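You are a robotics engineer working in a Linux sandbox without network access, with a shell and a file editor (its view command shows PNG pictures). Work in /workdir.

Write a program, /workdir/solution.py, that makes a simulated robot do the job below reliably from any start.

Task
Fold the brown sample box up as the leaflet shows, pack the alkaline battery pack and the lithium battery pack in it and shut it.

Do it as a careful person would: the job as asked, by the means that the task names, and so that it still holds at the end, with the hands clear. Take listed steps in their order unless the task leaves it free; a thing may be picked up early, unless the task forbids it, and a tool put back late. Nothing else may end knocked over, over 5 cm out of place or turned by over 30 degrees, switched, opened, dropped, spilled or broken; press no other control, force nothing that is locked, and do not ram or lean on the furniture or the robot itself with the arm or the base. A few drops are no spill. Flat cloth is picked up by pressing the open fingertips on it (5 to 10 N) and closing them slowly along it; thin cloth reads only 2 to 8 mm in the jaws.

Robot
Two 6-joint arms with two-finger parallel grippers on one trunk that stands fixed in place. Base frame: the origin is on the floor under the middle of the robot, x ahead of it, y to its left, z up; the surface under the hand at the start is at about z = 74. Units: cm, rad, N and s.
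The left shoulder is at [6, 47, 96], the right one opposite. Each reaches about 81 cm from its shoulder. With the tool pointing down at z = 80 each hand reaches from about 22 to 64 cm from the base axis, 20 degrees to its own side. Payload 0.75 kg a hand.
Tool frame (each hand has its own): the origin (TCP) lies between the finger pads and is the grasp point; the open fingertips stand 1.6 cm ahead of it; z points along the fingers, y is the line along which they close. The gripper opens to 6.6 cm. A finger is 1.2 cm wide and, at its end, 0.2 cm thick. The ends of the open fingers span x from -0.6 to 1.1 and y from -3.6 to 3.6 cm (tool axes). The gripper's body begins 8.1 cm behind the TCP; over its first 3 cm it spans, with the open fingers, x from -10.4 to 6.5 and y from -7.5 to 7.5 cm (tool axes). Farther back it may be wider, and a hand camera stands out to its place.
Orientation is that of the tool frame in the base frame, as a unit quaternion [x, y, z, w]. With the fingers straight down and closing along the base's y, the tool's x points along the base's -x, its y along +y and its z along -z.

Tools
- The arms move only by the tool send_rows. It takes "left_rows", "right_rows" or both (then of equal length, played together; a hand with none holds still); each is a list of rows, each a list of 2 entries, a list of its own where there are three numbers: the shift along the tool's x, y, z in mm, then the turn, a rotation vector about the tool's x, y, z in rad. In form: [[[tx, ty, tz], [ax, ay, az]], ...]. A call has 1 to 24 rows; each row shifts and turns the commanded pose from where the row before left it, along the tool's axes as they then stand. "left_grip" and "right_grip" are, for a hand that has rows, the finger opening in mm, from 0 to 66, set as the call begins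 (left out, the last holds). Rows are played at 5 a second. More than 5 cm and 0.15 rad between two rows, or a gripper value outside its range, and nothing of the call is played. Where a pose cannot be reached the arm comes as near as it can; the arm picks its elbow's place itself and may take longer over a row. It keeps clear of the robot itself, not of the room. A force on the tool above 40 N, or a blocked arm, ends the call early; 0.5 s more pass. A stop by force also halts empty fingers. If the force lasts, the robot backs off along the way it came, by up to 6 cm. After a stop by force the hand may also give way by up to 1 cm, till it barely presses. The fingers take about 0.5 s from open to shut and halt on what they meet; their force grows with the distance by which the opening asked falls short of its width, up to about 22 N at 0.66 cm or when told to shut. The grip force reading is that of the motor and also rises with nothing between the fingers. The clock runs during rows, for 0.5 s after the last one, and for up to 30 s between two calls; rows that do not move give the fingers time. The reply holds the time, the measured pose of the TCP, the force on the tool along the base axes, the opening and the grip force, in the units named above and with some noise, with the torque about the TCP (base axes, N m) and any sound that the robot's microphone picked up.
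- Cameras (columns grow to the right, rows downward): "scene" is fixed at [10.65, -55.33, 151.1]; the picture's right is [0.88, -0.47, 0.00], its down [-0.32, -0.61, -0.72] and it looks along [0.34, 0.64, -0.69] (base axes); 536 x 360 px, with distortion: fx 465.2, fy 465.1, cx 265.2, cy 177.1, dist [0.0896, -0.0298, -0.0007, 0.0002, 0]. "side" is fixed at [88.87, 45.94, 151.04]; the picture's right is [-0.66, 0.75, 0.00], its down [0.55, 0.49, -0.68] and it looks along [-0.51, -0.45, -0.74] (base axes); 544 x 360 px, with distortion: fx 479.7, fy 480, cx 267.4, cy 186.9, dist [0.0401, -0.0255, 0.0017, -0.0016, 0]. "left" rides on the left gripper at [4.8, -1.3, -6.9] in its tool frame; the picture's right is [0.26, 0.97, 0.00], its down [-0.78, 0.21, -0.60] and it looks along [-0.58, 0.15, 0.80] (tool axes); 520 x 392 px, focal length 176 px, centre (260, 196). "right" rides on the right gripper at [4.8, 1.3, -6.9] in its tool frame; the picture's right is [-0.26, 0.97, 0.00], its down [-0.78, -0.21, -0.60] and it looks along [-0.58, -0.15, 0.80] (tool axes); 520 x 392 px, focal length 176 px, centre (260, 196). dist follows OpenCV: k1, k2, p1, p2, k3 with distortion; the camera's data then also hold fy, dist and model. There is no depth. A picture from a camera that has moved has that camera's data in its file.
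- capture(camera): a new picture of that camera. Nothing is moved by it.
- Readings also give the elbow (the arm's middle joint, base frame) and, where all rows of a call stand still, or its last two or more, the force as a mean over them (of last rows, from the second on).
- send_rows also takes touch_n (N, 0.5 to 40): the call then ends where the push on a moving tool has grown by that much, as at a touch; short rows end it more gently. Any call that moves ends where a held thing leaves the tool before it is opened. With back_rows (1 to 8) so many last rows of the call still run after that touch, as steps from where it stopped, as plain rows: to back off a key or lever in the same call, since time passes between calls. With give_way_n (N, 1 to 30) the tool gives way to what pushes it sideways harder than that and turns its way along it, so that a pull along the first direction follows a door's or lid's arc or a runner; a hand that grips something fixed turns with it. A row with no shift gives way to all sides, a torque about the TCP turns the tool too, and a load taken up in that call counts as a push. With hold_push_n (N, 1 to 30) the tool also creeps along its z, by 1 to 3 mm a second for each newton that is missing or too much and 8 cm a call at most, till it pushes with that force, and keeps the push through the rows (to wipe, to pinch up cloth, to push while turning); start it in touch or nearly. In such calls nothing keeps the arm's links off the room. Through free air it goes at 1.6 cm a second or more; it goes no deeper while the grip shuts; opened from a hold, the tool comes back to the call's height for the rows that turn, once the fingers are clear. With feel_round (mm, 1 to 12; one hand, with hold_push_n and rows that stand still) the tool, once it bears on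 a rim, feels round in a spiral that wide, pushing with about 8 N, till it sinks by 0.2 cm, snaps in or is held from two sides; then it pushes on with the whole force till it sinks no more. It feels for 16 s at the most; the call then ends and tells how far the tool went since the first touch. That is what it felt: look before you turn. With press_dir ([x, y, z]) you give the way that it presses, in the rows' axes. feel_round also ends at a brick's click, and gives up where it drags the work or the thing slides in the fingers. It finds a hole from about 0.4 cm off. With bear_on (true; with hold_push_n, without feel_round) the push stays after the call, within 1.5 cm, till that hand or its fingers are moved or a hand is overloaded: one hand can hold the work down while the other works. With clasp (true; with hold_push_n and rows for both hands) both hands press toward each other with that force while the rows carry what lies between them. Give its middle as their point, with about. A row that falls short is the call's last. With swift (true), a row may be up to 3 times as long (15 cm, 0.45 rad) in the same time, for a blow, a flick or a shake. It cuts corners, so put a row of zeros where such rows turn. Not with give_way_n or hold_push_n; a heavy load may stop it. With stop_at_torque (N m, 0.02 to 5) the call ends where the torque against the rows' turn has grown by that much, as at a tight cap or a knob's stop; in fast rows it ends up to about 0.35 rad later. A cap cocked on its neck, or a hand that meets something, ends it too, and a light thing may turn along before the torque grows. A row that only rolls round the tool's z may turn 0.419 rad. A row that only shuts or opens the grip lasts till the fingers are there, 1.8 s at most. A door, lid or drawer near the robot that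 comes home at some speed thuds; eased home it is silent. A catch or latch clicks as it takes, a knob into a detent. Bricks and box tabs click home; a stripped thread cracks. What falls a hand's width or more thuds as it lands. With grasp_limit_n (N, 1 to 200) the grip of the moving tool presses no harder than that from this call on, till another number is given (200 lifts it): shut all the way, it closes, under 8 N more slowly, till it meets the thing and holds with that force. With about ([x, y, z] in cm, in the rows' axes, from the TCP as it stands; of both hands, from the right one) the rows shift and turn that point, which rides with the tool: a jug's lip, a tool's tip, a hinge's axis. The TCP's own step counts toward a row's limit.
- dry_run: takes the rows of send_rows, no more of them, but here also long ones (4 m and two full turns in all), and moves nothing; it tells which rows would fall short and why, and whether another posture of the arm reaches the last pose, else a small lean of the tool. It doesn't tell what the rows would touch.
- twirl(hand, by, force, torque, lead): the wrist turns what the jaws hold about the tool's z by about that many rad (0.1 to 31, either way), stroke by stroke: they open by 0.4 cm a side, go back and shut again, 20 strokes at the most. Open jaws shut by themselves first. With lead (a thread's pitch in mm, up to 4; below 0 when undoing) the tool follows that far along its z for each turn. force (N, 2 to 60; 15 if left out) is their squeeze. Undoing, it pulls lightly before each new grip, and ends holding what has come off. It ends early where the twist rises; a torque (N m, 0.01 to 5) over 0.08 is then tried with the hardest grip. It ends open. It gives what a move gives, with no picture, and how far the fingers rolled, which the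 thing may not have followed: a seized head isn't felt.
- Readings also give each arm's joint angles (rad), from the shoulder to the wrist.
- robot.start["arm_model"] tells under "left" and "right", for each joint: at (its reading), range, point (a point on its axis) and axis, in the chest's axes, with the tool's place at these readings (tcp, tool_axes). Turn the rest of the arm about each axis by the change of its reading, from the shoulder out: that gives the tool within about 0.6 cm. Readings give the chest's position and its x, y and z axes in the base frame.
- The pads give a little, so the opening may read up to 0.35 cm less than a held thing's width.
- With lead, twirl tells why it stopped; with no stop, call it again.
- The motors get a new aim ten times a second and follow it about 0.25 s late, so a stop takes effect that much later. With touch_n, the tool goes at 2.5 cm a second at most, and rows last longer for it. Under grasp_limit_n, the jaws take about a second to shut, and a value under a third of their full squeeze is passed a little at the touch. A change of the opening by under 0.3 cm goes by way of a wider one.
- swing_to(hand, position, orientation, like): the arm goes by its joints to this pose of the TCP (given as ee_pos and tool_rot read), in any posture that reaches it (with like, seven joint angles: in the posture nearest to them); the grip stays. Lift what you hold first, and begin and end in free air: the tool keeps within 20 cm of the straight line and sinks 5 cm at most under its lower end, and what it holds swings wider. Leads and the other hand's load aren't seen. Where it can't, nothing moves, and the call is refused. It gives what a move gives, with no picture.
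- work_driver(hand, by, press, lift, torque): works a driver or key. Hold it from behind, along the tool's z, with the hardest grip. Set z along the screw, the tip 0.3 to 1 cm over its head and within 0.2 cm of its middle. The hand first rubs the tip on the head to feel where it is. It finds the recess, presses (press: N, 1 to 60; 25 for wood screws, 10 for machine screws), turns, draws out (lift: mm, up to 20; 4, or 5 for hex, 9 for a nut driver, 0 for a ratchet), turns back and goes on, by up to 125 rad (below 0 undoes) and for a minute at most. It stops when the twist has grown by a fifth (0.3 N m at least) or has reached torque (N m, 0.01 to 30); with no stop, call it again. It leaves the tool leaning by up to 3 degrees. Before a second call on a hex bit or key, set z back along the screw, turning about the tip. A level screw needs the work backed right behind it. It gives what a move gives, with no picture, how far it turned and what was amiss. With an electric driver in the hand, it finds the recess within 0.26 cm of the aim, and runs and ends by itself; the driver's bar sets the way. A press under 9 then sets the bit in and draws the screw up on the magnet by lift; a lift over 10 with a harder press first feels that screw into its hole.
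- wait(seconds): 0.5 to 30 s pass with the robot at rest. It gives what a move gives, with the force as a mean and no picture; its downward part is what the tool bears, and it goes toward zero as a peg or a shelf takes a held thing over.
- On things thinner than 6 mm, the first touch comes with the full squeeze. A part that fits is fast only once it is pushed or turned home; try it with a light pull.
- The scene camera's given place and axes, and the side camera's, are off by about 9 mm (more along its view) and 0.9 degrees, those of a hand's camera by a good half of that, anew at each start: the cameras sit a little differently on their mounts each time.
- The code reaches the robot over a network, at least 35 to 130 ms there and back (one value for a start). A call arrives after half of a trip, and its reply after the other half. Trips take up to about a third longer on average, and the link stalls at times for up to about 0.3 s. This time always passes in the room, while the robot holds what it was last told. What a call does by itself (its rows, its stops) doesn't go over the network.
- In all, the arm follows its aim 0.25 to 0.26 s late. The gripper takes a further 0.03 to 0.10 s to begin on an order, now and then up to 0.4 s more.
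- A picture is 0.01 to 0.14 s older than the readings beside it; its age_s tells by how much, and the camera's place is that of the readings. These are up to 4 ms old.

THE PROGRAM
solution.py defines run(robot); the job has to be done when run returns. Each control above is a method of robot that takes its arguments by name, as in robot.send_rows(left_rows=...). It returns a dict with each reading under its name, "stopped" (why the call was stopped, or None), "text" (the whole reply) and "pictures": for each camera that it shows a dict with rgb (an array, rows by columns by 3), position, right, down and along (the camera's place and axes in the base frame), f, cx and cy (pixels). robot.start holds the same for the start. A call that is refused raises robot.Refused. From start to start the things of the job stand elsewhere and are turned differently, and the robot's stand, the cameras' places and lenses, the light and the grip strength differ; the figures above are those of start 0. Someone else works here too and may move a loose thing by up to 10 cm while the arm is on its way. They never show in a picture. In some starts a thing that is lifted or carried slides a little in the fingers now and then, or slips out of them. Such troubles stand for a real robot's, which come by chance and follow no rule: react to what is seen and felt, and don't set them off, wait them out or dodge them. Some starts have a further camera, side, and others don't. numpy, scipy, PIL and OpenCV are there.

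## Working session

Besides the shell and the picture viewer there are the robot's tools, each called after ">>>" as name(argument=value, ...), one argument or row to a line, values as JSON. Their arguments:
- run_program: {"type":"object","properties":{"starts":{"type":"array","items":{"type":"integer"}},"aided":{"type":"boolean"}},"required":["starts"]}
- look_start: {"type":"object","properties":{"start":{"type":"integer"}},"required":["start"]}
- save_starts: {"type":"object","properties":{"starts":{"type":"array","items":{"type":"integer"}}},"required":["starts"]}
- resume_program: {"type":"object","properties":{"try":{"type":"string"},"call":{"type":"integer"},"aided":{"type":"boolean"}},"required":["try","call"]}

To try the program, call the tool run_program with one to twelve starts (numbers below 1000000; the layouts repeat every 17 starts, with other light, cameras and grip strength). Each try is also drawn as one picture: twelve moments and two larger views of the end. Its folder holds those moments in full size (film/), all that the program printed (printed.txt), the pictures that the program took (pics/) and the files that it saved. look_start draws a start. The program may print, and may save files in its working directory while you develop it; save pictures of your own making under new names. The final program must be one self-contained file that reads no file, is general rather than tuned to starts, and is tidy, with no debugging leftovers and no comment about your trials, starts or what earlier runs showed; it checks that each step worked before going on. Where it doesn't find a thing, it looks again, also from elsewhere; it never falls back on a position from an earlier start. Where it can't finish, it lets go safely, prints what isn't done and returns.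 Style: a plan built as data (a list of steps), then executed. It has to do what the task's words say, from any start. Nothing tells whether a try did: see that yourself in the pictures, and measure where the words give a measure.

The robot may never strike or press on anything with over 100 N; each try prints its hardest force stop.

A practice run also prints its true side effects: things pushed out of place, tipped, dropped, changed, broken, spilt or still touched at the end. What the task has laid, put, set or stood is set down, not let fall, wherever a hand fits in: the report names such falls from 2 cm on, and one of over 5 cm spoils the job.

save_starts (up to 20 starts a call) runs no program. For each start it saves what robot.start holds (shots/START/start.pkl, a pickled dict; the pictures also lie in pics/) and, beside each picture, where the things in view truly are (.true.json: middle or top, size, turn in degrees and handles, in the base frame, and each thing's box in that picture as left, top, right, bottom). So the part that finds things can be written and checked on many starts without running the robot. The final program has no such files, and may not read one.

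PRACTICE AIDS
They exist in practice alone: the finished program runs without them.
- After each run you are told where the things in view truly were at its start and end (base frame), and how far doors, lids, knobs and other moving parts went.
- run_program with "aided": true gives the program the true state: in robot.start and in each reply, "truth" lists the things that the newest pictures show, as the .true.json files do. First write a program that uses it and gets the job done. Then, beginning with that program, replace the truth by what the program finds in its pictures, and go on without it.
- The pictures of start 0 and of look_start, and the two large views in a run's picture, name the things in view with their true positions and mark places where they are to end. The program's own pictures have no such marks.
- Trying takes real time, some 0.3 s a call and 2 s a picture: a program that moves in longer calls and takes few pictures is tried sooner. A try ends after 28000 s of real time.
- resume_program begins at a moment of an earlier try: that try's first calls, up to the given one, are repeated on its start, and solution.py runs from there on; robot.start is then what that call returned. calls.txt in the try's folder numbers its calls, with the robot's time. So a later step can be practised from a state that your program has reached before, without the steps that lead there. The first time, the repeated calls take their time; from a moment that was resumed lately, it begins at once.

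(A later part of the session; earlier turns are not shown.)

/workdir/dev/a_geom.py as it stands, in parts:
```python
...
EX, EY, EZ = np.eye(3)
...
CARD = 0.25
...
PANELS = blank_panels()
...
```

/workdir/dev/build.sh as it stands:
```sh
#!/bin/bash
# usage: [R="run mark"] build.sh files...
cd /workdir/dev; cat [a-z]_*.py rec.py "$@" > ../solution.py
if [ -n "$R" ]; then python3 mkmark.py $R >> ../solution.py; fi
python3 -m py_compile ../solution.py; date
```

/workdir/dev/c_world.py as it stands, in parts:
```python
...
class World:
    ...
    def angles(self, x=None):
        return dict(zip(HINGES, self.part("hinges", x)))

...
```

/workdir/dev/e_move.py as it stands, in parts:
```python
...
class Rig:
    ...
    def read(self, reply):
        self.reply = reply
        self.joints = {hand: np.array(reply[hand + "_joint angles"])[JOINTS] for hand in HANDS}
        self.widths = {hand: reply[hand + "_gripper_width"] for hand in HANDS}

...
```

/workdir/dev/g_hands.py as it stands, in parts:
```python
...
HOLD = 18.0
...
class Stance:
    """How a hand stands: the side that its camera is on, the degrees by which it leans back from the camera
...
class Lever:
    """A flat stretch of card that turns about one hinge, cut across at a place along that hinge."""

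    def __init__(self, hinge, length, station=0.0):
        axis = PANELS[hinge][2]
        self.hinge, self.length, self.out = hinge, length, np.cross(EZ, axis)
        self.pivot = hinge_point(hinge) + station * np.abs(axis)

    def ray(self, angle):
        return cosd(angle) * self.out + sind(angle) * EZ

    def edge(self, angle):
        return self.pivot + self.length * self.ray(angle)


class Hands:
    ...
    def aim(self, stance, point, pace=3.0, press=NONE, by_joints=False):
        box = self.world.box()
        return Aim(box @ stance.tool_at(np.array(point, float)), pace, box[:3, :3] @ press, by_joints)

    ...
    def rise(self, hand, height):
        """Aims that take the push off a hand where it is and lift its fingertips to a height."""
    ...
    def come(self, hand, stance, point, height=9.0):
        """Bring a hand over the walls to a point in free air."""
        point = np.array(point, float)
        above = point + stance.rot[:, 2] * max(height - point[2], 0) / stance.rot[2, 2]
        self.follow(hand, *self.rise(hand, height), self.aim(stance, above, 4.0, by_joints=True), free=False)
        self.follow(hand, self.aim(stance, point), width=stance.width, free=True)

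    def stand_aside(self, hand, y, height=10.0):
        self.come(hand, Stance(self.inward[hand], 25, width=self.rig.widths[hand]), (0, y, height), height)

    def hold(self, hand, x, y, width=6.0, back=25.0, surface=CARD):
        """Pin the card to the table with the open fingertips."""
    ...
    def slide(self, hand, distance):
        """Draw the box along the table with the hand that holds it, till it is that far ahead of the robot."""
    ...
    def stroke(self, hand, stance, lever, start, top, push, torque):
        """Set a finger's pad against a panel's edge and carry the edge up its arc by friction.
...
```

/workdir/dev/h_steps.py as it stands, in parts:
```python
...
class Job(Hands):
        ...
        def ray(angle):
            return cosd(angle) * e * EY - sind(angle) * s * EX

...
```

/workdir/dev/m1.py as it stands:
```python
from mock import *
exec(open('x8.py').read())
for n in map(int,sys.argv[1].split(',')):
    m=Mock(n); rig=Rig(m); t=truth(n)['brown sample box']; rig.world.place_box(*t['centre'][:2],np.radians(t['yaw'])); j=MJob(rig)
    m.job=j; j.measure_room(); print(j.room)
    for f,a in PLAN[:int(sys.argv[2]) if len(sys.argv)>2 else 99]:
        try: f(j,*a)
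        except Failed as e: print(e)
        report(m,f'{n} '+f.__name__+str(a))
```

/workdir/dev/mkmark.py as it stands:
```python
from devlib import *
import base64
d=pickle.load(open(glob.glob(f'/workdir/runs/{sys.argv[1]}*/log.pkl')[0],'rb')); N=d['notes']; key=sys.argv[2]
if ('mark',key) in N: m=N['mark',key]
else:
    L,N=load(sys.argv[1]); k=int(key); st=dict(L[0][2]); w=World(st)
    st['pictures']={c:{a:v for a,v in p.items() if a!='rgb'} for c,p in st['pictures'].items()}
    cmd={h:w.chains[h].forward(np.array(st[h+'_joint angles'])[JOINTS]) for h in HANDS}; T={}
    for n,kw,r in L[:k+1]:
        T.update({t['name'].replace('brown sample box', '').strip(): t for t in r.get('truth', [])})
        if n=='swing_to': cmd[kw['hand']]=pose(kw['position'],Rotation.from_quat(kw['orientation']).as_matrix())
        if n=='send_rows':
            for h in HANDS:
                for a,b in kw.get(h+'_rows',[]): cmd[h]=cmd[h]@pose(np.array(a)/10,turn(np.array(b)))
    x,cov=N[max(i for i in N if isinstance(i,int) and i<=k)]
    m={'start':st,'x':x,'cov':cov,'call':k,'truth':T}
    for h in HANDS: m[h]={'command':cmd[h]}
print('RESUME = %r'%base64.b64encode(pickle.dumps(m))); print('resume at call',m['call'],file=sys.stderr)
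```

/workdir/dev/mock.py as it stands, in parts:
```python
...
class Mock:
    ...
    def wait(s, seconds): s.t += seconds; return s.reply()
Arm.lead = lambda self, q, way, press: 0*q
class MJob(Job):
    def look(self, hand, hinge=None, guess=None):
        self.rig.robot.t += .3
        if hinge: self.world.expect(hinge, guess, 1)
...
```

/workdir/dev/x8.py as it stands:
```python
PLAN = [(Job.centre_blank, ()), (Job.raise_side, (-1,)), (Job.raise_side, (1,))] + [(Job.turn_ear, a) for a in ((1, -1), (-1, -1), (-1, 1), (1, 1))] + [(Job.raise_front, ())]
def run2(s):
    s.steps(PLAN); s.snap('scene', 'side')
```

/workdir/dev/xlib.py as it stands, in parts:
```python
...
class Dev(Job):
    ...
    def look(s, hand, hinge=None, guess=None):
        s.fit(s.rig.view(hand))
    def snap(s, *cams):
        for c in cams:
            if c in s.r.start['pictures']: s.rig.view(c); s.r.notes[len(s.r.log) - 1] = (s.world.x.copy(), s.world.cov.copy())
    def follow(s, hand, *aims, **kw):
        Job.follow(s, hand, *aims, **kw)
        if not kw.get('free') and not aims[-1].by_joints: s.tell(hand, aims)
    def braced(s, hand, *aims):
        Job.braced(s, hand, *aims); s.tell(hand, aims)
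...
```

>>> resume_program(
  try="017_start6",
  call=11,
  aided=true,
)

```text
start 6: the program ran to its end; ended at 49 s after 37 calls; force stops 0; side effects: sample box is still touched; picture: runs/018_start6/film.png
truly, at the start (base frame, cm): brown sample box middle [43.4, -2.2, 74.1], turned -176.0 degrees; alkaline battery pack middle [34.4, 30.0, 74.9], turned 106.0 degrees; brown sample box inside top [43.4, -2.4, 74.3], turned -176.0 degrees; lithium battery pack middle [49.7, 22.7, 74.9], turned 64.0 degrees; brown sample box right side middle [33.4, -2.9, 74.1], turned to 0.0 degrees (shut 90.0, open 0.0); brown sample box right front ear middle [32.7, 6.6, 74.1], turned to 0.0 degrees (shut 90.0, open 0.0); brown sample box right back ear middle [34.1, -12.3, 74.1], turned to 0.0 degrees (shut 90.0, open 0.0); brown sample box front wall middle [42.7, 7.3, 74.1], turned to -0.0 degrees (shut 90.0, open 0.0); brown sample box back wall middle [44.1, -11.7, 74.1], turned to -0.0 degrees (shut 90.0, open 0.0); brown sample box wall top middle [42.6, 9.5, 74.1], turned to 0.0 degrees (shut 90.0, open 0.0); brown sample box inner wall middle [42.4, 11.6, 74.1], turned to 0.0 degrees (shut 90.0, open 0.0); brown sample box left side middle [53.4, -1.5, 74.1], turned to 0.0 degrees (shut 90.0, open 0.0); brown sample box right lid wing middle [35.7, -21.6, 74.1], turned to 0.0 degrees (shut 90.0, open 0.0); yellow t-shirt middle [61.5, 42.0, 75.1], its own corners (two of the hem, then the upper outer ends) [[73.5, 44.4, 75.3], [73.3, 37.8, 74.9], [64.7, 35.0, 74.9], [64.8, 49.2, 75.1]], the middle of its top edge [74.0, 42.2, 74.8], 27% lying open; brown sample box lid middle [44.8, -20.7, 74.1], turned to -0.0 degrees (shut 90.0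, open 0.0); brown sample box left front ear middle [52.7, 8.1, 74.1], turned to 0.0 degrees (shut 90.0, open 0.0)
truly, at the end (base frame, cm): brown sample box middle [37.6, 2.3, 74.1], turned -178.0 degrees; alkaline battery pack middle [34.4, 30.0, 74.9], turned 106.0 degrees; brown sample box inside top [37.6, 2.1, 74.3], turned -178.0 degrees; lithium battery pack middle [49.7, 22.7, 74.9], turned 64.0 degrees; brown sample box left side middle [47.6, 2.6, 74.1], turned to 0.1 degrees (shut 90.0, open 0.0); brown sample box back wall middle [38.0, -7.3, 74.1], turned to 0.1 degrees (shut 90.0, open 0.0); brown sample box left front ear middle [47.2, 12.2, 74.2], turned to 0.1 degrees (shut 90.0, open 0.0); brown sample box front wall middle [37.3, 11.8, 74.2], turned to 0.0 degrees (shut 90.0, open 0.0); brown sample box right side middle [27.6, 1.9, 74.2], turned to 0.2 degrees (shut 90.0, open 0.0); brown sample box wall top middle [37.2, 14.0, 74.2], turned to 1.3 degrees (shut 90.0, open 0.0); brown sample box left back ear middle [47.9, -6.8, 74.1], turned to 0.1 degrees (shut 90.0, open 0.0); brown sample box right back ear middle [28.0, -7.5, 74.2], turned to 0.1 degrees (shut 90.0, open 0.0); brown sample box inner wall middle [37.1, 16.1, 74.2], turned to -0.0 degrees (shut 90.0, open 0.0); brown sample box lid middle [38.3, -16.3, 74.2], turned to -0.1 degrees (shut 90.0, open 0.0); brown sample box right front ear middle [27.3, 11.5, 74.2], turned to 0.1 degrees (shut 90.0, open 0.0); brown sample box left lid wing middle [47.4, -16.2, 74.2], turned to 0.3 degrees (shut 90.0, open 0.0)
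truly, parts that move: brown sample box right side turns from 90 (shut) to 0 (open) degrees: 0 at the start, 0 to 0.2 on the way, 0.2 at the end; brown sample box right front ear turns from 90 (shut) to 0 (open) degrees: 0 at the start, 0 to 0.1 on the way, 0.1 at the end; brown sample box right back ear turns from 90 (shut) to 0 (open) degrees: 0 at the start, 0 to 0.1 on the way, 0.1 at the end; brown sample box front wall turns from 90 (shut) to 0 (open) degrees: -0 at the start, -0.2 to -0 on the way, 0 at the end; brown sample box back wall turns from 90 (shut) to 0 (open) degrees: -0 at the start, -0.1 to 0.1 on the way, 0.1 at the end; brown sample box wall top turns from 90 (shut) to 0 (open) degrees: 0 at the start, 0 to 1.4 on the way, 1.3 at the end; brown sample box inner wall turns from 90 (shut) to 0 (open) degrees: 0 at the start, 0 to 0 on the way, -0 at the end; brown sample box left side turns from 90 (shut) to 0 (open) degrees: 0 at the start, 0 to 4.9 on the way, 0.1 at the end
```

```bash
cd /workdir; cat runs/018*/log.txt
```

```text
   look right 0.94 38.0 2.2 -0.00 182.1 #14 t21 37.7 2.1 -178 | 
  r -0.0 2.5 0.6 e -0.2 -0.0 -0.0 F -2 0 21 #15 t24 37.8 2.2 -178 | 
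   look left 0.95 38.0 2.0 -0.01 181.0 #18 t28 37.8 2.2 -178 | 
air seen -12.62 1.06 | in 1.74  read -12.66 1.01 | in 1.70 sh 0.90 ang 0.1 F [12. -9.  4.] #20 t29 37.8 2.2 -178 | 
down0 seen -12.39 0.16 | in 0.83  read -12.47 0.10 | in 0.79 sh 0.91 ang 0.1 F [-6.  3. 12.] #22 t30 37.8 2.2 -178 | 
down5 seen -12.39 0.17 | in 0.83  read -12.48 0.08 | in 0.77 sh 0.91 ang 0.1 F [ 15. -11.  11.] #24 t32 37.8 2.2 -178 | 
down14 seen -12.40 0.15 | in 0.81  read -12.43 0.03 | in 0.71 sh 0.89 ang 0.1 F [ 17. -12.  21.] #26 t33 37.8 2.2 -178 | 
push3 seen -12.00 0.17 | in 0.78  read -12.05 0.10 | in 0.73 sh 0.89 ang 0.1 F [-20.  12.   6.] #28 t34 37.8 2.2 -178 | 
push7 seen -11.96 0.17 | in 0.81  read -12.03 0.13 | in 0.78 sh 0.91 ang 0.1 F [-23.   9.  19.] #30 t36 37.8 2.2 -178 | 
ease8 seen -11.86 0.17 | in 0.86  read -11.97 0.14 | in 0.85 sh 0.89 ang 0.1 F [-2. -6. 12.] #32 t37 37.8 2.2 -178 | 
ease3 seen -11.82 0.17 | in 0.90  read -11.86 0.08 | in 0.83 sh 0.92 ang 0.1 F [-6. -5. 10.] #34 t38 37.8 2.2 -178 | 
ease0 seen -11.80 0.19 | in 0.92  read -11.85 0.11 | in 0.87 sh 0.92 ang 0.1 F [-20.   4.   7.] #36 t39 37.8 2.2 -178 | 
lift3 seen -11.77 0.19 | in 0.92  read -11.69 0.14 | in 0.89 sh 0.91 ang 0.1 F [-19.   8.  -5.] #38 t40 37.6 2.3 -178 | 
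lift6 seen -11.79 0.38 | in 1.14  read -11.65 0.30 | in 1.08 sh 0.90 ang 3.4 F [ 1. -9. -1.] #40 t42 37.6 2.3 -178 | ls
lift10 seen -11.80 0.50 | in 1.30  read -11.70 0.48 | in 1.29 sh 0.89 ang 2.0 F [-7. -3. -6.] #42 t43 37.6 2.3 -178 | ls
lift15 seen -9.84 0.48 | in 1.37  read -9.76 0.43 | in 1.33 sh 0.97 ang 0.1 F [-10.   8.  -6.] #44 t44 37.6 2.3 -178 | 
lift20 seen -9.57 0.89 | in 1.81  read -9.46 0.79 | in 1.73 sh 0.96 ang 0.1 F [-14.  12.  -5.] #46 t46 37.6 2.3 -178 | 
lift30 seen -9.06 1.11 | in 2.04  read -8.92 1.01 | in 1.96 sh 0.96 ang 0.1 F [-13.  11.  -6.] #48 t49 37.6 2.3 -178 | 
```

```bash
cd /workdir/dev; cat > x10.py <<'EOF'
def flick(s, h, st, lever, push, angles, torque=26):
    o = lever.out
    s.come(h, st, lever.edge(0) + o + 4.5 * EZ); s.look(h)
    t = lever.edge(0) * [1, 1, 0]
    s.follow(h, s.aim(st, t + .6 * o + EZ, 2.0), s.aim(st, t + .6 * o, .5, -4 * EZ), s.aim(st, t, .4, -4 * EZ - push * o))
    path = [s.aim(st, lever.edge(a) - .125 * EZ, 9, -push * lever.ray(a)) for a in angles]
    a = angles[-1]
    s.follow(h, *path, s.aim(st, lever.edge(a) + EZ + o, 9), s.aim(st, lever.edge(a) + EZ + 2 * o, 9))
    s.look(h)
def run2(s):
    h = s.bow
    s.hold(s.stern, 0, 2.5)
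    lever = Lever(("side", -1), 3.75, -3.2); o = lever.out
    flick(s, h, Stance(-EY, -25, 6 * o, 5.0, o), lever, 7, (30, 50))
    s.slide(s.stern, 41.5)
    lever = Lever(("side", 1), 3.75, -3.2); o = lever.out
    flick(s, h, Stance(-EY, -25, 6 * o, 5.0, o), lever, 7, (30, 50))
    lever = Lever("front", 7.77); o = lever.out
    flick(s, h, Stance(s.near, 0, 8 * o, 4.5, o), lever, 5, (20, 40))
EOF
R="017 1" ./build.sh xlib.py x10.py
```

```text
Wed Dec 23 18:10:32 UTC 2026resume at call 11
```

>>> resume_program(
  try="017_start6",
  call=11,
  aided=true,
)

```text
start 6: the program ran to its end; ended at 52 s after 23 calls; force stops 0; side effects: sample box is still touched; picture: runs/019_start6/film.png
truly, at the start (base frame, cm): brown sample box middle [43.4, -2.2, 74.1], turned -176.0 degrees; alkaline battery pack middle [34.4, 30.0, 74.9], turned 106.0 degrees; brown sample box inside top [43.4, -2.4, 74.3], turned -176.0 degrees; lithium battery pack middle [49.7, 22.7, 74.9], turned 64.0 degrees; brown sample box right side middle [33.4, -2.9, 74.1], turned to 0.0 degrees (shut 90.0, open 0.0); brown sample box right front ear middle [32.7, 6.6, 74.1], turned to 0.0 degrees (shut 90.0, open 0.0); brown sample box right back ear middle [34.1, -12.3, 74.1], turned to 0.0 degrees (shut 90.0, open 0.0); brown sample box front wall middle [42.7, 7.3, 74.1], turned to -0.0 degrees (shut 90.0, open 0.0); brown sample box back wall middle [44.1, -11.7, 74.1], turned to -0.0 degrees (shut 90.0, open 0.0); brown sample box wall top middle [42.6, 9.5, 74.1], turned to 0.0 degrees (shut 90.0, open 0.0); brown sample box inner wall middle [42.4, 11.6, 74.1], turned to 0.0 degrees (shut 90.0, open 0.0); brown sample box left side middle [53.4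, -1.5, 74.1], turned to 0.0 degrees (shut 90.0, open 0.0); brown sample box right lid wing middle [35.7, -21.6, 74.1], turned to 0.0 degrees (shut 90.0, open 0.0); yellow t-shirt middle [61.5, 42.0, 75.1], its own corners (two of the hem, then the upper outer ends) [[73.5, 44.4, 75.3], [73.3, 37.8, 74.9], [64.7, 35.0, 74.9], [64.8, 49.2, 75.1]], the middle of its top edge [74.0, 42.2, 74.8], 27% lying open; brown sample box lid middle [44.8, -20.7, 74.1], turned to -0.0 degrees (shut 90.0, open 0.0); brown sample box left front ear middle [52.7, 8.1, 74.1], turned to 0.0 degrees (shut 90.0, open 0.0)
truly, at the end (base frame, cm): brown sample box middle [40.9, 2.3, 74.1], turned -176.0 degrees; alkaline battery pack middle [34.4, 30.0, 74.9], turned 106.0 degrees; brown sample box inside top [40.9, 2.1, 74.3], turned -176.0 degrees; lithium battery pack middle [50.0, 23.1, 74.9], turned 65.0 degrees; brown sample box back wall middle [41.5, -7.2, 74.1], turned to 0.2 degrees (shut 90.0, open 0.0); brown sample box inner wall middle [40.0, 16.1, 74.4], turned to -0.2 degrees (shut 90.0, open 0.0); brown sample box wall top middle [40.1, 14.0, 74.3], turned to -0.6 degrees (shut 90.0, open 0.0); brown sample box front wall middle [40.2, 11.8, 74.2], turned to 2.8 degrees (shut 90.0, open 0.0); brown sample box left side middle [50.9, 3.0, 74.2], turned to 0.9 degrees (shut 90.0, open 0.0); brown sample box right side middle [30.9, 1.6, 74.2], turned to 1.5 degrees (shut 90.0, open 0.0); brown sample box left back ear middle [51.4, -6.5, 74.2], turned to 0.3 degrees (shut 90.0, open 0.0); brown sample box right back ear middle [31.5, -7.8, 74.2], turned to 0.3 degrees (shut 90.0, open 0.0); brown sample box left front ear middle [50.2, 12.5, 74.2], turned to 0.3 degrees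 (shut 90.0, open 0.0); brown sample box right front ear middle [30.3, 11.2, 74.2], turned to 0.1 degrees (shut 90.0, open 0.0); brown sample box lid middle [42.1, -16.2, 74.2], turned to -0.2 degrees (shut 90.0, open 0.0); brown sample box left lid wing middle [51.2, -15.9, 74.2], turned to 0.3 degrees (shut 90.0, open 0.0)
truly, parts that move: brown sample box right side turns from 90 (shut) to 0 (open) degrees: 0 at the start, 0 to 1.5 on the way, 1.5 at the end; brown sample box right front ear turns from 90 (shut) to 0 (open) degrees: 0 at the start, 0 to 0.1 on the way, 0.1 at the end; brown sample box right back ear turns from 90 (shut) to 0 (open) degrees: 0 at the start, 0 to 0.3 on the way, 0.3 at the end; brown sample box front wall turns from 90 (shut) to 0 (open) degrees: -0 at the start, -0 to 2.8 on the way, 2.8 at the end; brown sample box back wall turns from 90 (shut) to 0 (open) degrees: -0 at the start, -0.1 to 0.3 on the way, 0.2 at the end; brown sample box wall top turns from 90 (shut) to 0 (open) degrees: 0 at the start, -0.6 to 1.4 on the way, -0.6 at the end; brown sample box inner wall turns from 90 (shut) to 0 (open) degrees: 0 at the start, -0.2 to 0.2 on the way, -0.2 at the end; brown sample box left side turns from 90 (shut) to 0 (open) degrees: 0 at the start, 0 to 0.9 on the way, 0.9 at the end
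```

```bash
cd /workdir; cat runs/019*/log.txt
```

```text
   look right 0.94 38.0 2.2 -0.01 182.2 #14 t22 37.7 2.1 -178 | 
  r -0.0 2.5 0.6 e -0.3 0.0 -0.1 F -3 -2 18 #15 t24 37.8 2.2 -178 | 
   look left 0.95 38.1 2.0 -0.02 181.1 #18 t28 37.8 2.2 -178 | 
  l -9.4 -3.2 0.6 e 0.3 -0.2 0.1 F -22 10 -1 #19 t30 37.7 2.2 -178 | 
  l -10.1 -3.2 4.6 e 0.1 -0.1 -0.2 F 13 -10 3 #20 t32 37.1 2.4 -176 | 
   look left 0.93 37.5 2.2 -0.01 183.7 #21 t32 37.1 2.4 -176 | 
  r -4.3 2.7 0.5 e 0.2 -0.0 0.0 F -1 -4 20 #22 t35 40.8 2.4 -176 | 
   look left 0.98 41.2 2.1 -0.04 184.3 #25 t39 40.8 2.4 -176 | 
  l 9.4 -3.2 0.6 e -0.0 0.1 0.1 F 16 -12 13 #26 t41 40.8 2.3 -176 | 
  l 10.1 -3.2 4.6 e 0.1 -0.2 -0.5 F -7 8 -6 #27 t43 40.9 2.3 -176 | 
   look left 0.98 41.3 2.1 -0.05 183.9 #28 t43 40.9 2.3 -176 | 
   look left 0.97 41.3 2.3 -0.05 183.9 #31 t48 40.9 2.3 -176 | 
  l -0.0 -13.2 0.3 e 0.1 0.1 0.1 F 9 -14 11 #32 t50 40.9 2.3 -176 | 
  l -0.0 -13.4 6.4 e 0.1 0.0 -0.3 F -9 9 -4 #33 t52 40.9 2.3 -176 | fw=3
   look left 1.00 41.4 2.2 -0.05 184.1 #34 t52 40.9 2.3 -176 | fw=3
```

```bash
cd /workdir; cat dev/old/x5.py | head -45; for r in 007 008 009 010 011; do echo == $r; (cat runs/${r}_start6/log.txt 2>/dev/null || cat runs/${r}_start6/printed.txt) | grep -v look | cut -c1-150 | tail -9; done
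```

```text
def run2(s):
    bx = s.r.truth['']['centre'][0]
    t = LEANS[min(LEANS, key=lambda k: abs(k - bx))]
    say('lean', t)
    RL = hand_rot((-10, -30), EY); RR = hand_rot((t, 0), EY)
    W = 6.0
    fy = W / 2 * np.sign(RR[0, 1])
    s.rig.swing('left', s.T((0, -14, 18), RL))
    s.rig.swing('right', s.T((13, 10, 16), RR, fy))
    s.go('left', (0, -12, 16), RL); s.go('right', (13, 6, 14), RR, fy=fy, grip=W); s.look('left', 'right')
    s.go('left', (-1, -4, 5), RL, grip=0); s.go('right', (13, 3, 5), RR, fy=fy); s.look('left', 'right')
    s.go('left', (-1, -4, 1), RL, 1, free=True); s.go('left', (-1, -4, .4), RL, .4)
    s.go('left', (-1, -4, .4), RL, .4, press=12)
    B = s.w.box()[:3, :3]
    def mv(pts, pace=.4):
        s.rig.move({'right': [Aim(s.T(p, RR, fy), pace, B @ f) for p, f in pts]})
        say('  to', np.array(pts[-1][0]), np.array(pts[-1][1]), 'tip', s.tip('right', fy), 'F', B.T @ s.rig.reply['right_ft_force'], s.r.state())
    def ang():
        return s.r.fresh.get('right side', {'now': 0})['now']
    for F in (3, 6, 10):
        s.go('right', (12.7, 2, 1), RR, 1, free=True, fy=fy)
        if F == 3: s.look('right')
        mv([((12.7, 2, 0), (0, 0, -1))])
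        z0 = s.tip('right', fy)[2]
        mv([((11.9, 2, z0), (-F, 0, -1))])
        for a in (5, 12, 22):
            mv([((8.15 + 3.75 * cosd(a), 2, z0 + 3.75 * sind(a)), (-F * cosd(a), 0, -F * sind(a) + 1))])
        if ang() > 8: break
        mv([((11.9, 2, 3), (0, 0, 0))], 1)
    s.snap('right')
    if ang() > 8:
        for top in (45, 70, 90, 110):
            a0 = ang()
            mv([((8.15 + 2.8 * cosd(a) + .15 * sind(a), 2, z0 + .125 + 2.8 * sind(a) - .15 * cosd(a)), (0, 0, 0)) for a in np.linspace(a0, top, 5)])
            a = top - 45
            mv([((8.15 + 2.8 * cosd(a) + .15 * sind(a), 2, z0 + .125 + 2.8 * sind(a) - .15 * cosd(a)), (0, 0, 0)) for a in np.linspace(top, max(a, 10), 5)])
        s.snap('right', 'left')
        s.r.wait(seconds=10); say(s.r.state())
LEANS = {43.4: 5, 46.1: 45, 42.9: 22}
== 007
    s.rig.move({'right': [Aim(s.T(p, R(t), fy), pace, B @ f) for p, t, fy, f in pts]}, None if grip is None else {'right': grip}, **o)
    ~~~~~~~~~~^^^^^^^^^^^^^^^^^^^^^^^^^^^^^^^^^^^^^^^^^^^^^^^^^^^^^^^^^^^^^^^^^^^^^^^^^^^^^^^^^^^^^^^^^^^^^^^^^^^^^^^^^^^^^^^^^^^^^^^^
  File "solution.py", line 666, in move
    plans[hand] = arm.commands(arm.stations(path, q), q)
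                               ~~~~~~~~~~~~^^^^^^^^^
  File "solution.py", line 604, in stations
    raise Failed(f"the {self.hand} hand cannot reach {np.round(aim.tool[:3, 3], 1)}")
<run_path>.Failed: the right hand cannot reach [36.1 -4.4 77. ]

== 008
    mv([(p, t, fy, (0, 0, -3))] * 4, grip=6.6)
    ~~^^^^^^^^^^^^^^^^^^^^^^^^^^^^^^^^^^^^^^^^
  File "solution.py", line 788, in mv
    s.rig.move({'right': [Aim(s.T(p, R(t), fy), pace, B @ f) for p, t, fy, f in pts]}, None if grip is None else {'right': grip}, **o)
    ~~~~~~~~~~^^^^^^^^^^^^^^^^^^^^^^^^^^^^^^^^^^^^^^^^^^^^^^^^^^^^^^^^^^^^^^^^^^^^^^^^^^^^^^^^^^^^^^^^^^^^^^^^^^^^^^^^^^^^^^^^^^^^^^^^
  File "solution.py", line 688, in move
    raise Failed(f"a move was stopped: {self.reply['stopped']}")
<run_path>.Failed: a move was stopped: stopped in row 2 (right hand): the force on the tool passed its limit at 40 N (the readings are from after the 

== 009
    mv([(p, t, fy, (0, 0, 0))], grip=6.6)
    ~~^^^^^^^^^^^^^^^^^^^^^^^^^^^^^^^^^^^
  File "solution.py", line 788, in mv
    s.rig.move({'right': [Aim(s.T(p, R(t), fy), pace, B @ f) for p, t, fy, f in pts]}, None if grip is None else {'right': grip}, **o)
    ~~~~~~~~~~^^^^^^^^^^^^^^^^^^^^^^^^^^^^^^^^^^^^^^^^^^^^^^^^^^^^^^^^^^^^^^^^^^^^^^^^^^^^^^^^^^^^^^^^^^^^^^^^^^^^^^^^^^^^^^^^^^^^^^^^
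  File "solution.py", line 688, in move
    raise Failed(f"a move was stopped: {self.reply['stopped']}")
<run_path>.Failed: a move was stopped: stopped in row 2 (right hand): the force on the tool passed its limit at 40 N (the readings are from after the 

== 010
    s.rig.move({h: [Aim(s.T(p, R, fy), pace, -press * EZ) for p in pts]}, None if grip is None else {h: grip}, free=(pts[-1][2] > 4.5) if free is None
    ~~~~~~~~~~^^^^^^^^^^^^^^^^^^^^^^^^^^^^^^^^^^^^^^^^^^^^^^^^^^^^^^^^^^^^^^^^^^^^^^^^^^^^^^^^^^^^^^^^^^^^^^^^^^^^^^^^^^^^^^^^^^^^^^^^^^^^^^^^^^^^^^^^
  File "solution.py", line 666, in move
    plans[hand] = arm.commands(arm.stations(path, q), q)
                               ~~~~~~~~~~~~^^^^^^^^^
  File "solution.py", line 604, in stations
    raise Failed(f"the {self.hand} hand cannot reach {np.round(aim.tool[:3, 3], 1)}")
<run_path>.Failed: the right hand cannot reach [31.9 -5.3 81.3]

== 011
  to [8.3  2.   2.92] 25 in [2.94 1.87 5.49] out [8.41 1.8  2.92] F [14.62  8.24  3.99] 2.7 75.7 #35 t=46 box [44.4, -1.3, 74.1] -1
  to [10.53  2.    1.61] 25 in [5.09 2.21 4.02] out [10.51  2.11  1.5 ] F [-1.48 -3.39  4.3 ] 0.2 36.6 #36 t=48 box [44.4, -1.3, 74.1] -1
  to [7.57 2.   2.87] 25 in [2.1  1.92 5.41] out [7.56 1.82 2.89] F [12.25  8.74  5.2 ] 1.3 91.5 #37 t=51 box [44.4, -1.3, 74.1] -1
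  to [10.06  2.    2.17] 25 in [4.65 2.27 4.69] out [10.07  2.14  2.17] F [-7.62 -9.81 -5.  ] 0.0 44.3 #38 t=53 box [44.4, -1.3, 74.1] -1
  to [6.88 2.   2.62] 25 in [1.77 2.02 5.07] out [7.23 1.92 2.54] F [11.59  6.78  7.39] 1.5 100.5 #39 t=56 box [44.4, -1.3, 74.1] -1
  to [9.47 2.   2.6 ] 25 in [4.06 2.17 5.03] out [9.48 2.08 2.51] F [ -7.5  -10.73  -5.1 ] 0.6 55.2 #40 t=58 box [44.4, -1.3, 74.1] -1
  to [6.28 2.   2.21] 25 in [1.55 1.91 4.21] out [7.07 1.82 1.72] F [14.67  8.84  7.99] 2.7 110.4 #41 t=61 box [44.4, -1.3, 74.1] -1
  to [8.78 2.   2.86] 25 in [3.41 2.27 5.1 ] out [8.85 2.16 2.62] F [ -7.46 -10.33  -5.7 ] 0.0 64.9 #42 t=64 box [44.4, -1.3, 74.1] -1
#45 t=74 box [44.4, -1.3, 74.1] -173.0/0 | rs=64
```

```bash
cd /workdir; for r in 008 009 010 011 012; do echo == $r; (cat runs/${r}_start6/log.txt 2>/dev/null || cat runs/${r}_start6/printed.txt) | grep '^  to' | cut -c1-125 | head -8; done; grep -h '^  to' runs/006_start6/printed.txt runs/006_start6/log.txt 2>/dev/null | cut -c1-150 | head -16
```

```text
== 008
  to [6.5  2.   0.35] 3 in [6.33 2.01 0.48] out [12.34  1.99  0.18] F [7.65 8.56 7.7 ] 0.8 0.0 #7 t=11 box [43.6, -2.1, 74.1]
  to [6.5  2.   0.35] 3 in [6.44 2.09 0.47] out [12.35  2.    0.16] F [ -9.87 -10.2   20.7 ] 0.0 0.0 #8 t=12 box [43.5, -2.1,
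  to [6.5  2.   0.35] 3 in [7.16 1.97 0.45] out [12.15  1.98  0.22] F [ 8.26  4.5  23.6 ] 19.0 0.4 #9 t=14 box [43.0, -2.1, 7
  to [6.5  2.   0.35] 0 in [7.23 2.   0.41] out [12.13  2.05  0.45] F [14.49  8.75 25.6 ] 19.3 4.5 #10 t=16 box [43.0, -2.1, 
  to [6.5  2.   0.35] -3 in [7.41 1.93 0.38] out [12.13  2.03  0.64] F [13.68  7.21 23.4 ] 17.1 8.1 #11 t=17 box [43.0, -2.1,
  to [6.5  2.   0.35] -6 in [7.37 1.94 0.37] out [12.08  2.05  0.83] F [14.45  6.85 25.  ] 18.9 11.3 #12 t=19 box [43.0, -2.0
  to [6.5  2.   0.35] -8 in [7.4  1.93 0.34] out [12.01  2.05  1.  ] F [14.94  9.42 25.4 ] 17.8 14.6 #13 t=20 box [43.0, -2.0
  to [6.5  2.   0.35] -12 in [7.64 1.89 0.37] out [11.8   2.05  1.24] F [14.42  6.45 24.5 ] 15.5 18.0 #14 t=21 box [43.2, -2.
== 009
  to [5.9  2.   0.35] 3 in [6.02 2.07 0.48] out [12.61  2.02  0.18] F [ 1.7   2.58 12.6 ] 0.0 0.0 #7 t=10 box [43.6, -2.1, 74
  to [5.9  2.   0.35] 3 in [5.96 2.09 0.49] out [12.55  2.06  0.17] F [-4.5  -3.98 27.8 ] 0.0 0.0 #8 t=12 box [43.6, -2.1, 74
  to [5.9  2.   0.35] 3 in [6.72 1.98 0.43] out [12.29  2.01  0.18] F [11.82  7.85 25.2 ] 12.9 0.1 #9 t=14 box [42.9, -2.0, 7
  to [5.9  2.   0.35] -1 in [6.58 1.98 0.4 ] out [12.16  2.04  0.53] F [13.68  8.61 23.  ] 16.1 5.9 #10 t=15 box [43.0, -1.9,
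  to [5.9  2.   0.35] -5 in [6.5  2.02 0.35] out [12.02  2.1   0.8 ] F [14.44  8.06 24.1 ] 15.2 11.1 #11 t=16 box [43.0, -1.9
  to [5.9  2.   0.35] -9 in [6.45 1.98 0.4 ] out [11.85  2.11  1.25] F [15.02  9.12 22.9 ] 13.3 17.4 #12 t=18 box [43.1, -1.8
  to [5.9  2.   0.35] -14 in [6.44 1.95 0.38] out [11.69  2.12  1.68] F [14.47  7.05 23.3 ] 14.4 25.0 #13 t=19 box [43.1, -1.
  to [5.9  2.   0.35] -19 in [6.82 2.04 0.43] out [9.8  2.19 1.4 ] F [ 1.41 -2.71 16.1 ] 0.0 8.6 #14 t=21 box [43.0, -1.9, 74
== 010
  to [5.9  2.   0.35] 3 in [5.98 2.09 0.47] out [12.58  2.1   0.16] F [11.64 13.58 11.7 ] 0.2 0.0 #7 t=11 box [43.4, -2.2, 74
  to [5.9  2.   0.35] 3 in [5.98 2.09 0.51] out [12.53  2.06  0.19] F [-7.51 -5.36 26.6 ] 0.0 0.0 #8 t=12 box [43.4, -2.2, 74
  to [5.9  2.   0.35] 3 in [6.58 2.02 0.42] out [12.26  2.03  0.17] F [ 8.4   3.69 24.8 ] 13.2 0.2 #9 t=14 box [42.9, -2.1, 7
  to [5.9  2.   0.35] -6 in [6.49 1.98 0.38] out [12.06  2.07  0.98] F [13.26  8.34 22.8 ] 14.5 13.6 #10 t=16 box [43.0, -2.0
  to [5.9  2.   0.35] -15 in [6.4  2.03 0.29] out [11.66  2.19  1.66] F [13.49  7.32 24.2 ] 13.8 26.0 #11 t=18 box [43.1, -1.
== 011
  to [5.9  2.   0.35] 3 in [5.94 2.3  0.37] out [12.53  2.3   0.06] F [1.7  2.58 9.8 ] 0.0 0.0 #7 t=11 box [43.5, -2.0, 74.1]
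  to [5.9  2.   0.35] 3 in [5.9  2.33 0.37] out [12.49  2.32  0.05] F [ 7.5  11.88 24.5 ] 0.0 0.0 #8 t=13 box [43.5, -2.0, 74
  to [5.9  2.   0.35] 3 in [6.16 2.2  0.37] out [12.    2.21  0.09] F [ 7.14  5.59 24.3 ] 12.6 0.2 #9 t=15 box [43.3, -2.0, 7
  to [5.9  2.   0.35] -6 in [6.12 2.15 0.34] out [11.87  2.16  0.96] F [13.81 11.71 22.7 ] 13.9 14.3 #10 t=17 box [43.3, -1.9
  to [5.9  2.   0.35] -15 in [6.04 2.07 0.37] out [11.5   2.1   1.78] F [15.16 11.01 23.5 ] 13.7 28.0 #11 t=19 box [43.4, -1.
  to [12.7  2.   0.2] 25 in [7.06 2.23 2.69] out [12.49  2.11  0.19] F [7.78 9.3  7.7 ] 0.6 8.0 #26 t=36 box [43.8, -1.7, 74.
  to [11.7   2.    0.18] 25 in [6.26 1.98 2.7 ] out [11.73  1.92  0.18] F [10.24  9.9   5.3 ] 2.1 8.5 #27 t=37 box [43.8, -1.
  to [11.38  2.    0.83] 25 in [6.   1.98 3.26] out [11.53  1.94  0.69] F [ 7.33  1.31 -6.5 ] 3.7 17.5 #28 t=38 box [43.8, -1
== 012
  to [5.9  2.   0.35] 3 in [5.75 2.04 0.47] out [12.34  2.02  0.13] F [8.55 9.8  4.2 ] 0.0 0.0 #7 t=11 box [43.5, -2.1, 74.1]
  to [5.9  2.   0.35] 3 in [5.8  2.08 0.41] out [12.32  2.03  0.06] F [-10.98 -10.22  17.5 ] 0.0 0.0 #8 t=12 box [43.5, -2.1,
  to [5.9  2.   0.35] 3 in [6.4  2.02 0.37] out [12.07  2.02  0.13] F [ 4.97  0.63 24.7 ] 13.3 0.5 #9 t=14 box [43.2, -2.1, 7
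  to [5.9  2.   0.35] -6 in [6.64 2.07 0.37] out [10.    2.13  0.68] F [ 0.57  0.86 16.4 ] 1.2 0.4 #10 t=16 box [43.0, -2.1, 
  to [12.7  2.   0.2] 25 in [7.15 2.03 2.68] out [12.58  1.9   0.17] F [ 7.9  10.05  5.7 ] 0.4 0.5 #25 t=34 box [44.2, -1.5, 
  to [11.7   2.    0.17] 25 in [6.4  1.73 2.76] out [11.92  1.67  0.19] F [11.37  7.24  7.  ] 2.5 0.3 #26 t=35 box [44.3, -1.
  to [11.38  2.    0.83] 25 in [5.29 2.07 4.  ] out [10.67  1.95  1.39] F [-2.64 -3.78 -5.  ] 0.0 0.9 #27 t=36 box [44.3, -1.
  to [11.02  2.    1.3 ] 25 in [4.99 2.3  4.25] out [10.36  2.2   1.63] F [ 1.32  1.39 -6.9 ] 0.0 0.9 #28 t=37 box [44.3, -1.
  to [12.7  2.   0. ] [ 0  0 -1] tip [12.67  2.02  0.07] F [3.86 6.03 8.7 ] #16 t=20 box [43.4, -2.2, 74.1] -176.0/0 | 
  to [11.9   2.    0.07] [-3  0 -1] tip [11.83  1.95  0.05] F [13.74 10.92  5.19] #17 t=21 box [43.4, -2.2, 74.1] -176.0/0 | 
  to [11.89  2.    0.4 ] [-2.99  0.    0.74] tip [11.8   2.07  0.18] F [ -4.84 -12.48  -5.6 ] #18 t=21 box [43.4, -2.2, 74.1] -176.0/0 | rs=1
  to [11.82  2.    0.85] [-2.93  0.    0.38] tip [11.46  2.04  0.73] F [ 1.77  0.97 -5.6 ] #19 t=22 box [43.4, -2.2, 74.1] -176.0/0 | 
  to [11.63  2.    1.48] [-2.78  0.   -0.12] tip [11.17  1.91  1.4 ] F [-0.94 -0.43 -5.8 ] #20 t=23 box [43.4, -2.2, 74.1] -176.0/0 | 
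  to [11.9  2.   3. ] [0 0 0] tip [12.12  2.22  2.75] F [-8.87 -8.67 -5.6 ] #21 t=24 box [43.4, -2.2, 74.1] -176.0/0 | 
  to [12.7  2.   0. ] [ 0  0 -1] tip [12.76  2.06  0.12] F [ 9.28 12.85  7.6 ] #23 t=26 box [43.4, -2.2, 74.1] -176.0/0 | 
  to [11.9   2.    0.12] [-6  0 -1] tip [11.74  1.98  0.08] F [15.4  10.29  6.89] #24 t=28 box [43.5, -2.2, 74.1] -176.0/0 | 
  to [11.89  2.    0.44] [-5.98  0.    0.48] tip [11.61  2.11  0.08] F [ 0.74 -7.57 -6.2 ] #25 t=28 box [43.6, -2.2, 74.1] -175.0/0 | 
  to [11.82  2.    0.9 ] [-5.87  0.   -0.25] tip [11.58  2.15  0.35] F [ -5.72 -10.81  -8.1 ] #26 t=30 box [43.6, -2.2, 74.1] -175.0/0 | rs=4
  to [11.63  2.    1.52] [-5.56  0.   -1.25] tip [11.54  2.18  0.55] F [ 4.01 -1.3  -9.9 ] #27 t=31 box [43.7, -2.2, 74.1] -175.0/0 | rs=8
  to [10.24  2.    2.12] [0 0 0] tip [10.27  1.89  1.93] F [ 1.17  1.02 -5.3 ] #29 t=33 box [43.7, -2.2, 74.1] -175.0/0 | rs=1
  to [10.93  2.    0.58] [0 0 0] tip [10.81  2.23  0.37] F [-1.01 -1.43  3.5 ] #30 t=36 box [43.7, -2.2, 74.1] -175.0/0 | 
  to [9.25 2.   2.82] [0 0 0] tip [9.09 2.07 2.66] F [ 8.97 10.07  1.2 ] #31 t=39 box [43.7, -2.2, 74.1] -175.0/0 | 
  to [10.75  2.    1.29] [0 0 0] tip [10.7   2.02  1.21] F [-1.48 -1.09  3.  ] #32 t=41 box [43.7, -2.2, 74.1] -175.0/0 | 
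  to [8.3  2.   3.04] [0 0 0] tip [8.25 2.02 3.02] F [10.52 10.75  1.69] #33 t=45 box [43.7, -2.2, 74.1] -175.0/0 | 
```

```bash
cd /workdir/dev; python3 - <<'EOF'
s=open('g_hands.py').read()
s=s.replace('''    """A flat stretch of card that turns about one hinge, cut across at a place along that hinge."""

    def __init__(self, hinge, length, station=0.0):
        axis = PANELS[hinge][2]
        self.hinge, self.length, self.out = hinge, length, np.cross(EZ, axis)
''','''    """A flat stretch of card that turns about one hinge, cut across at a place along that hinge.

    With a length below zero it is the stretch on the floor's side of the hinge."""

    def __init__(self, hinge, length, station=0.0):
        axis = PANELS[hinge][2]
        self.hinge, self.length, self.out = hinge, abs(length), np.sign(length) * np.cross(EZ, axis)
''')
open('g_hands.py','w').write(s)
EOF
cat > x10.py <<'EOF'
def pry(s, sd, push=10, top=42):
    st = Stance(s.near, -10, width=5.0); p = np.array([9.3 * sd, 0, CARD]); h = s.stern
    s.come(h, st, p + 5 * EZ); s.look(h)
    s.follow(h, s.aim(st, p + 0.8 * EZ, 2.0), s.aim(st, p, 0.5), s.aim(st, p, 0.5, -HOLD * EZ)); s.holding[h] = st, p
    lever = Lever(("side", sd), -20.05, -1); o = lever.out; h = s.bow
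    st = Stance(-EY, 0, 7 * o, 5.0, o)
    s.come(h, st, lever.edge(0) + o + 4.5 * EZ); s.look(h)
    t = lever.edge(0) * [1, 1, 0]
    s.follow(h, s.aim(st, t + .8 * o + EZ, 2.0), s.aim(st, t + .8 * o, .5, -4 * EZ))
    s.braced(h, s.aim(st, t, .4, -4 * EZ - push * o))
    def at(a, f, pace=1.5): return s.aim(st, lever.edge(a) - .125 * EZ, pace, -f * lever.ray(a) + min(a / 10, 1.4) * lever.ray(a + 90))
    s.braced(h, at(2, push, .4), *[at(a, push) for a in np.arange(7, top + 1, 7)])
    s.rig.wait(2); s.snap('scene')
    s.braced(h, *[at(a, push * .6) for a in np.arange(top - 7, 15, -7)], at(15, 0), s.aim(st, lever.edge(15) + 2 * o + 2 * EZ))
    s.follow(s.stern, *s.rise(s.stern, 9)); s.look(s.stern, ("side", sd), 18)
def run2(s):
    pry(s, 1); s.stand_aside(s.bow, -14); pry(s, -1)
    s.stand_aside(s.bow, -14); s.hold(s.stern, 0, 2.5)
    lever = Lever("front", 7.77); o = lever.out; st = Stance(s.near, 0, 8 * o, 4.5, o)
    s.come(s.bow, st, lever.edge(0) + o + 4.5 * EZ); s.look(s.bow)
    s.braced(s.bow, *s.stroke(s.bow, st, lever, 0, 40, 12, 28)); s.look(s.bow, "front", 15)
PLAN = [(run2, ())]
EOF
sed -i "s/exec(open('x8.py').read())/exec(open(os.environ.get('X','x8.py')).read())/" m1.py; sed -i 's/^class MJob(Job):/class MJob(Job):\n    def snap(self, *a): pass/' mock.py
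echo 'PLAN = [(Job.centre_blank, ()), (run2, ())]' >> x10.py; X=x10.py python3 m1.py 6,5;  R="017 1" ./build.sh xlib.py x10.py
```

```text
{1: np.float64(41.5), -1: 38}
6 centre_blank() t=12 hands:4.4
the left hand cannot reach [49.2  2.8 84.9]
6 run2() t=19 hands:1.3(rail-br2#5)
{1: np.float64(38.0), -1: np.float64(29.32340858854856)}
5 centre_blank() t=13 hands:7.5
5 run2() t=103 llim:10.6([59. 59. 51. -9. 65. 63.]#7) rreach:2.4 rlim:10.4([ 51.  60.  50.   6.  74. -41.]#25) lplate:-2.2 rplate:-2.2 hands:-3.6(rail-br2#5)
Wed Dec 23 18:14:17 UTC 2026resume at call 11
```

```bash
cd /workdir/dev; python3 - <<'EOF'
s=open('x10.py').read()
s=s.replace('''    st = Stance(s.near, -10, width=5.0); p = np.array([9.3 * sd, 0, CARD]); h = s.stern
    s.come(h, st, p + 5 * EZ); s.look(h)
    s.follow(h, s.aim(st, p + 0.8 * EZ, 2.0), s.aim(st, p, 0.5), s.aim(st, p, 0.5, -HOLD * EZ)); s.holding[h] = st, p
''','''    s.hold(s.stern, 9.1 * sd, 0, width=0)
''').replace("Stance(-EY, 0, 7 * o, 5.0, o)","Stance(-EY, -28, 7 * o, 5.0, o)").replace("-20.05, -1)","-20.05, 0)").replace("pry(s, 1); s.stand_aside(s.bow, -14); pry(s, -1)","sd = int(s.near[0]); pry(s, sd); s.stand_aside(s.bow, -14); pry(s, -sd)")
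open('x10.py','w').write(s)
EOF
X=x10.py python3 m1.py 6,5;  R="017 1" ./build.sh xlib.py x10.py
```

```text
{1: np.float64(41.5), -1: 38}
6 centre_blank() t=12 hands:4.4
6 run2() t=102 llim:9.2([ 38.  61.  52.  31.  58. -65.]#10) lwrist:12.3 rlim:8.3([ 44.  62.  50.  22.  53. 123.]#21) lplate:1.2 hands:3.7
{1: np.float64(38.0), -1: np.float64(29.32340858854856)}
5 centre_blank() t=13 hands:7.5
5 run2() t=102 rwrist:4.6 lplate:-1.1 rplate:-2.5 hands:4.0
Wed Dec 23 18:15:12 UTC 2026resume at call 11
```

>>> resume_program(
  try="017_start6",
  call=11,
  aided=true,
)

```text
start 6: the program ran to its end; ended at 112 s after 49 calls; force stops 0; side effects: sample box is still touched; sample box inner is still touched; picture: runs/020_start6/film.png
truly, at the start (base frame, cm): brown sample box middle [43.4, -2.2, 74.1], turned -176.0 degrees; alkaline battery pack middle [34.4, 30.0, 74.9], turned 106.0 degrees; brown sample box inside top [43.4, -2.4, 74.3], turned -176.0 degrees; lithium battery pack middle [49.7, 22.7, 74.9], turned 64.0 degrees; brown sample box right side middle [33.4, -2.9, 74.1], turned to 0.0 degrees (shut 90.0, open 0.0); brown sample box right front ear middle [32.7, 6.6, 74.1], turned to 0.0 degrees (shut 90.0, open 0.0); brown sample box right back ear middle [34.1, -12.3, 74.1], turned to 0.0 degrees (shut 90.0, open 0.0); brown sample box front wall middle [42.7, 7.3, 74.1], turned to -0.0 degrees (shut 90.0, open 0.0); brown sample box back wall middle [44.1, -11.7, 74.1], turned to -0.0 degrees (shut 90.0, open 0.0); brown sample box wall top middle [42.6, 9.5, 74.1], turned to 0.0 degrees (shut 90.0, open 0.0); brown sample box inner wall middle [42.4, 11.6, 74.1], turned to 0.0 degrees (shut 90.0, open 0.0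); brown sample box left side middle [53.4, -1.5, 74.1], turned to 0.0 degrees (shut 90.0, open 0.0); brown sample box right lid wing middle [35.7, -21.6, 74.1], turned to 0.0 degrees (shut 90.0, open 0.0); yellow t-shirt middle [61.5, 42.0, 75.1], its own corners (two of the hem, then the upper outer ends) [[73.5, 44.4, 75.3], [73.3, 37.8, 74.9], [64.7, 35.0, 74.9], [64.8, 49.2, 75.1]], the middle of its top edge [74.0, 42.2, 74.8], 27% lying open; brown sample box lid middle [44.8, -20.7, 74.1], turned to -0.0 degrees (shut 90.0, open 0.0); brown sample box left front ear middle [52.7, 8.1, 74.1], turned to 0.0 degrees (shut 90.0, open 0.0)
truly, at the end (base frame, cm): brown sample box middle [37.6, 1.8, 74.1], turned -178.0 degrees; alkaline battery pack middle [34.4, 30.0, 74.9], turned 106.0 degrees; brown sample box inside top [37.6, 1.6, 74.3], turned -178.0 degrees; lithium battery pack middle [49.7, 22.7, 74.9], turned 64.0 degrees; brown sample box inner wall middle [37.1, 15.4, 75.3], turned to 6.4 degrees (shut 90.0, open 0.0); brown sample box wall top middle [37.2, 13.5, 74.5], turned to 13.2 degrees (shut 90.0, open 0.0); brown sample box front wall middle [37.2, 11.3, 74.3], turned to 3.9 degrees (shut 90.0, open 0.0); brown sample box back wall middle [38.0, -7.7, 74.1], turned to 0.2 degrees (shut 90.0, open 0.0); brown sample box right side middle [27.7, 1.4, 74.8], turned to 19.4 degrees (shut 90.0, open 0.0); brown sample box left side middle [47.6, 2.1, 74.6], turned to 13.3 degrees (shut 90.0, open 0.0); brown sample box right front ear middle [27.4, 11.0, 74.8], turned to 0.4 degrees (shut 90.0, open 0.0); brown sample box left front ear middle [47.2, 11.7, 74.6], turned to 0.6 degrees (shut 90.0, open 0.0); brown sample box right back ear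 middle [28.1, -8.0, 74.8], turned to 1.1 degrees (shut 90.0, open 0.0); brown sample box left back ear middle [47.9, -7.3, 74.6], turned to 1.0 degrees (shut 90.0, open 0.0); brown sample box lid middle [38.3, -16.7, 74.2], turned to -0.1 degrees (shut 90.0, open 0.0); brown sample box right lid wing middle [29.2, -17.3, 74.2], turned to 1.4 degrees (shut 90.0, open 0.0)
truly, parts that move: brown sample box right side turns from 90 (shut) to 0 (open) degrees: 0 at the start, 0 to 40.8 on the way, 19.4 at the end; brown sample box right front ear turns from 90 (shut) to 0 (open) degrees: 0 at the start, 0 to 0.4 on the way, 0.4 at the end; brown sample box right back ear turns from 90 (shut) to 0 (open) degrees: 0 at the start, 0 to 1.3 on the way, 1.1 at the end; brown sample box front wall turns from 90 (shut) to 0 (open) degrees: -0 at the start, -0 to 19.9 on the way, 3.9 at the end; brown sample box back wall turns from 90 (shut) to 0 (open) degrees: -0 at the start, -0.1 to 11.9 on the way, 0.2 at the end; brown sample box wall top turns from 90 (shut) to 0 (open) degrees: 0 at the start, 0 to 33.8 on the way, 13.2 at the end; brown sample box inner wall turns from 90 (shut) to 0 (open) degrees: 0 at the start, 0 to 18.4 on the way, 6.4 at the end; brown sample box left side turns from 90 (shut) to 0 (open) degrees: 0 at the start, -0.1 to 38.2 on the way, 13.3 at the end
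```

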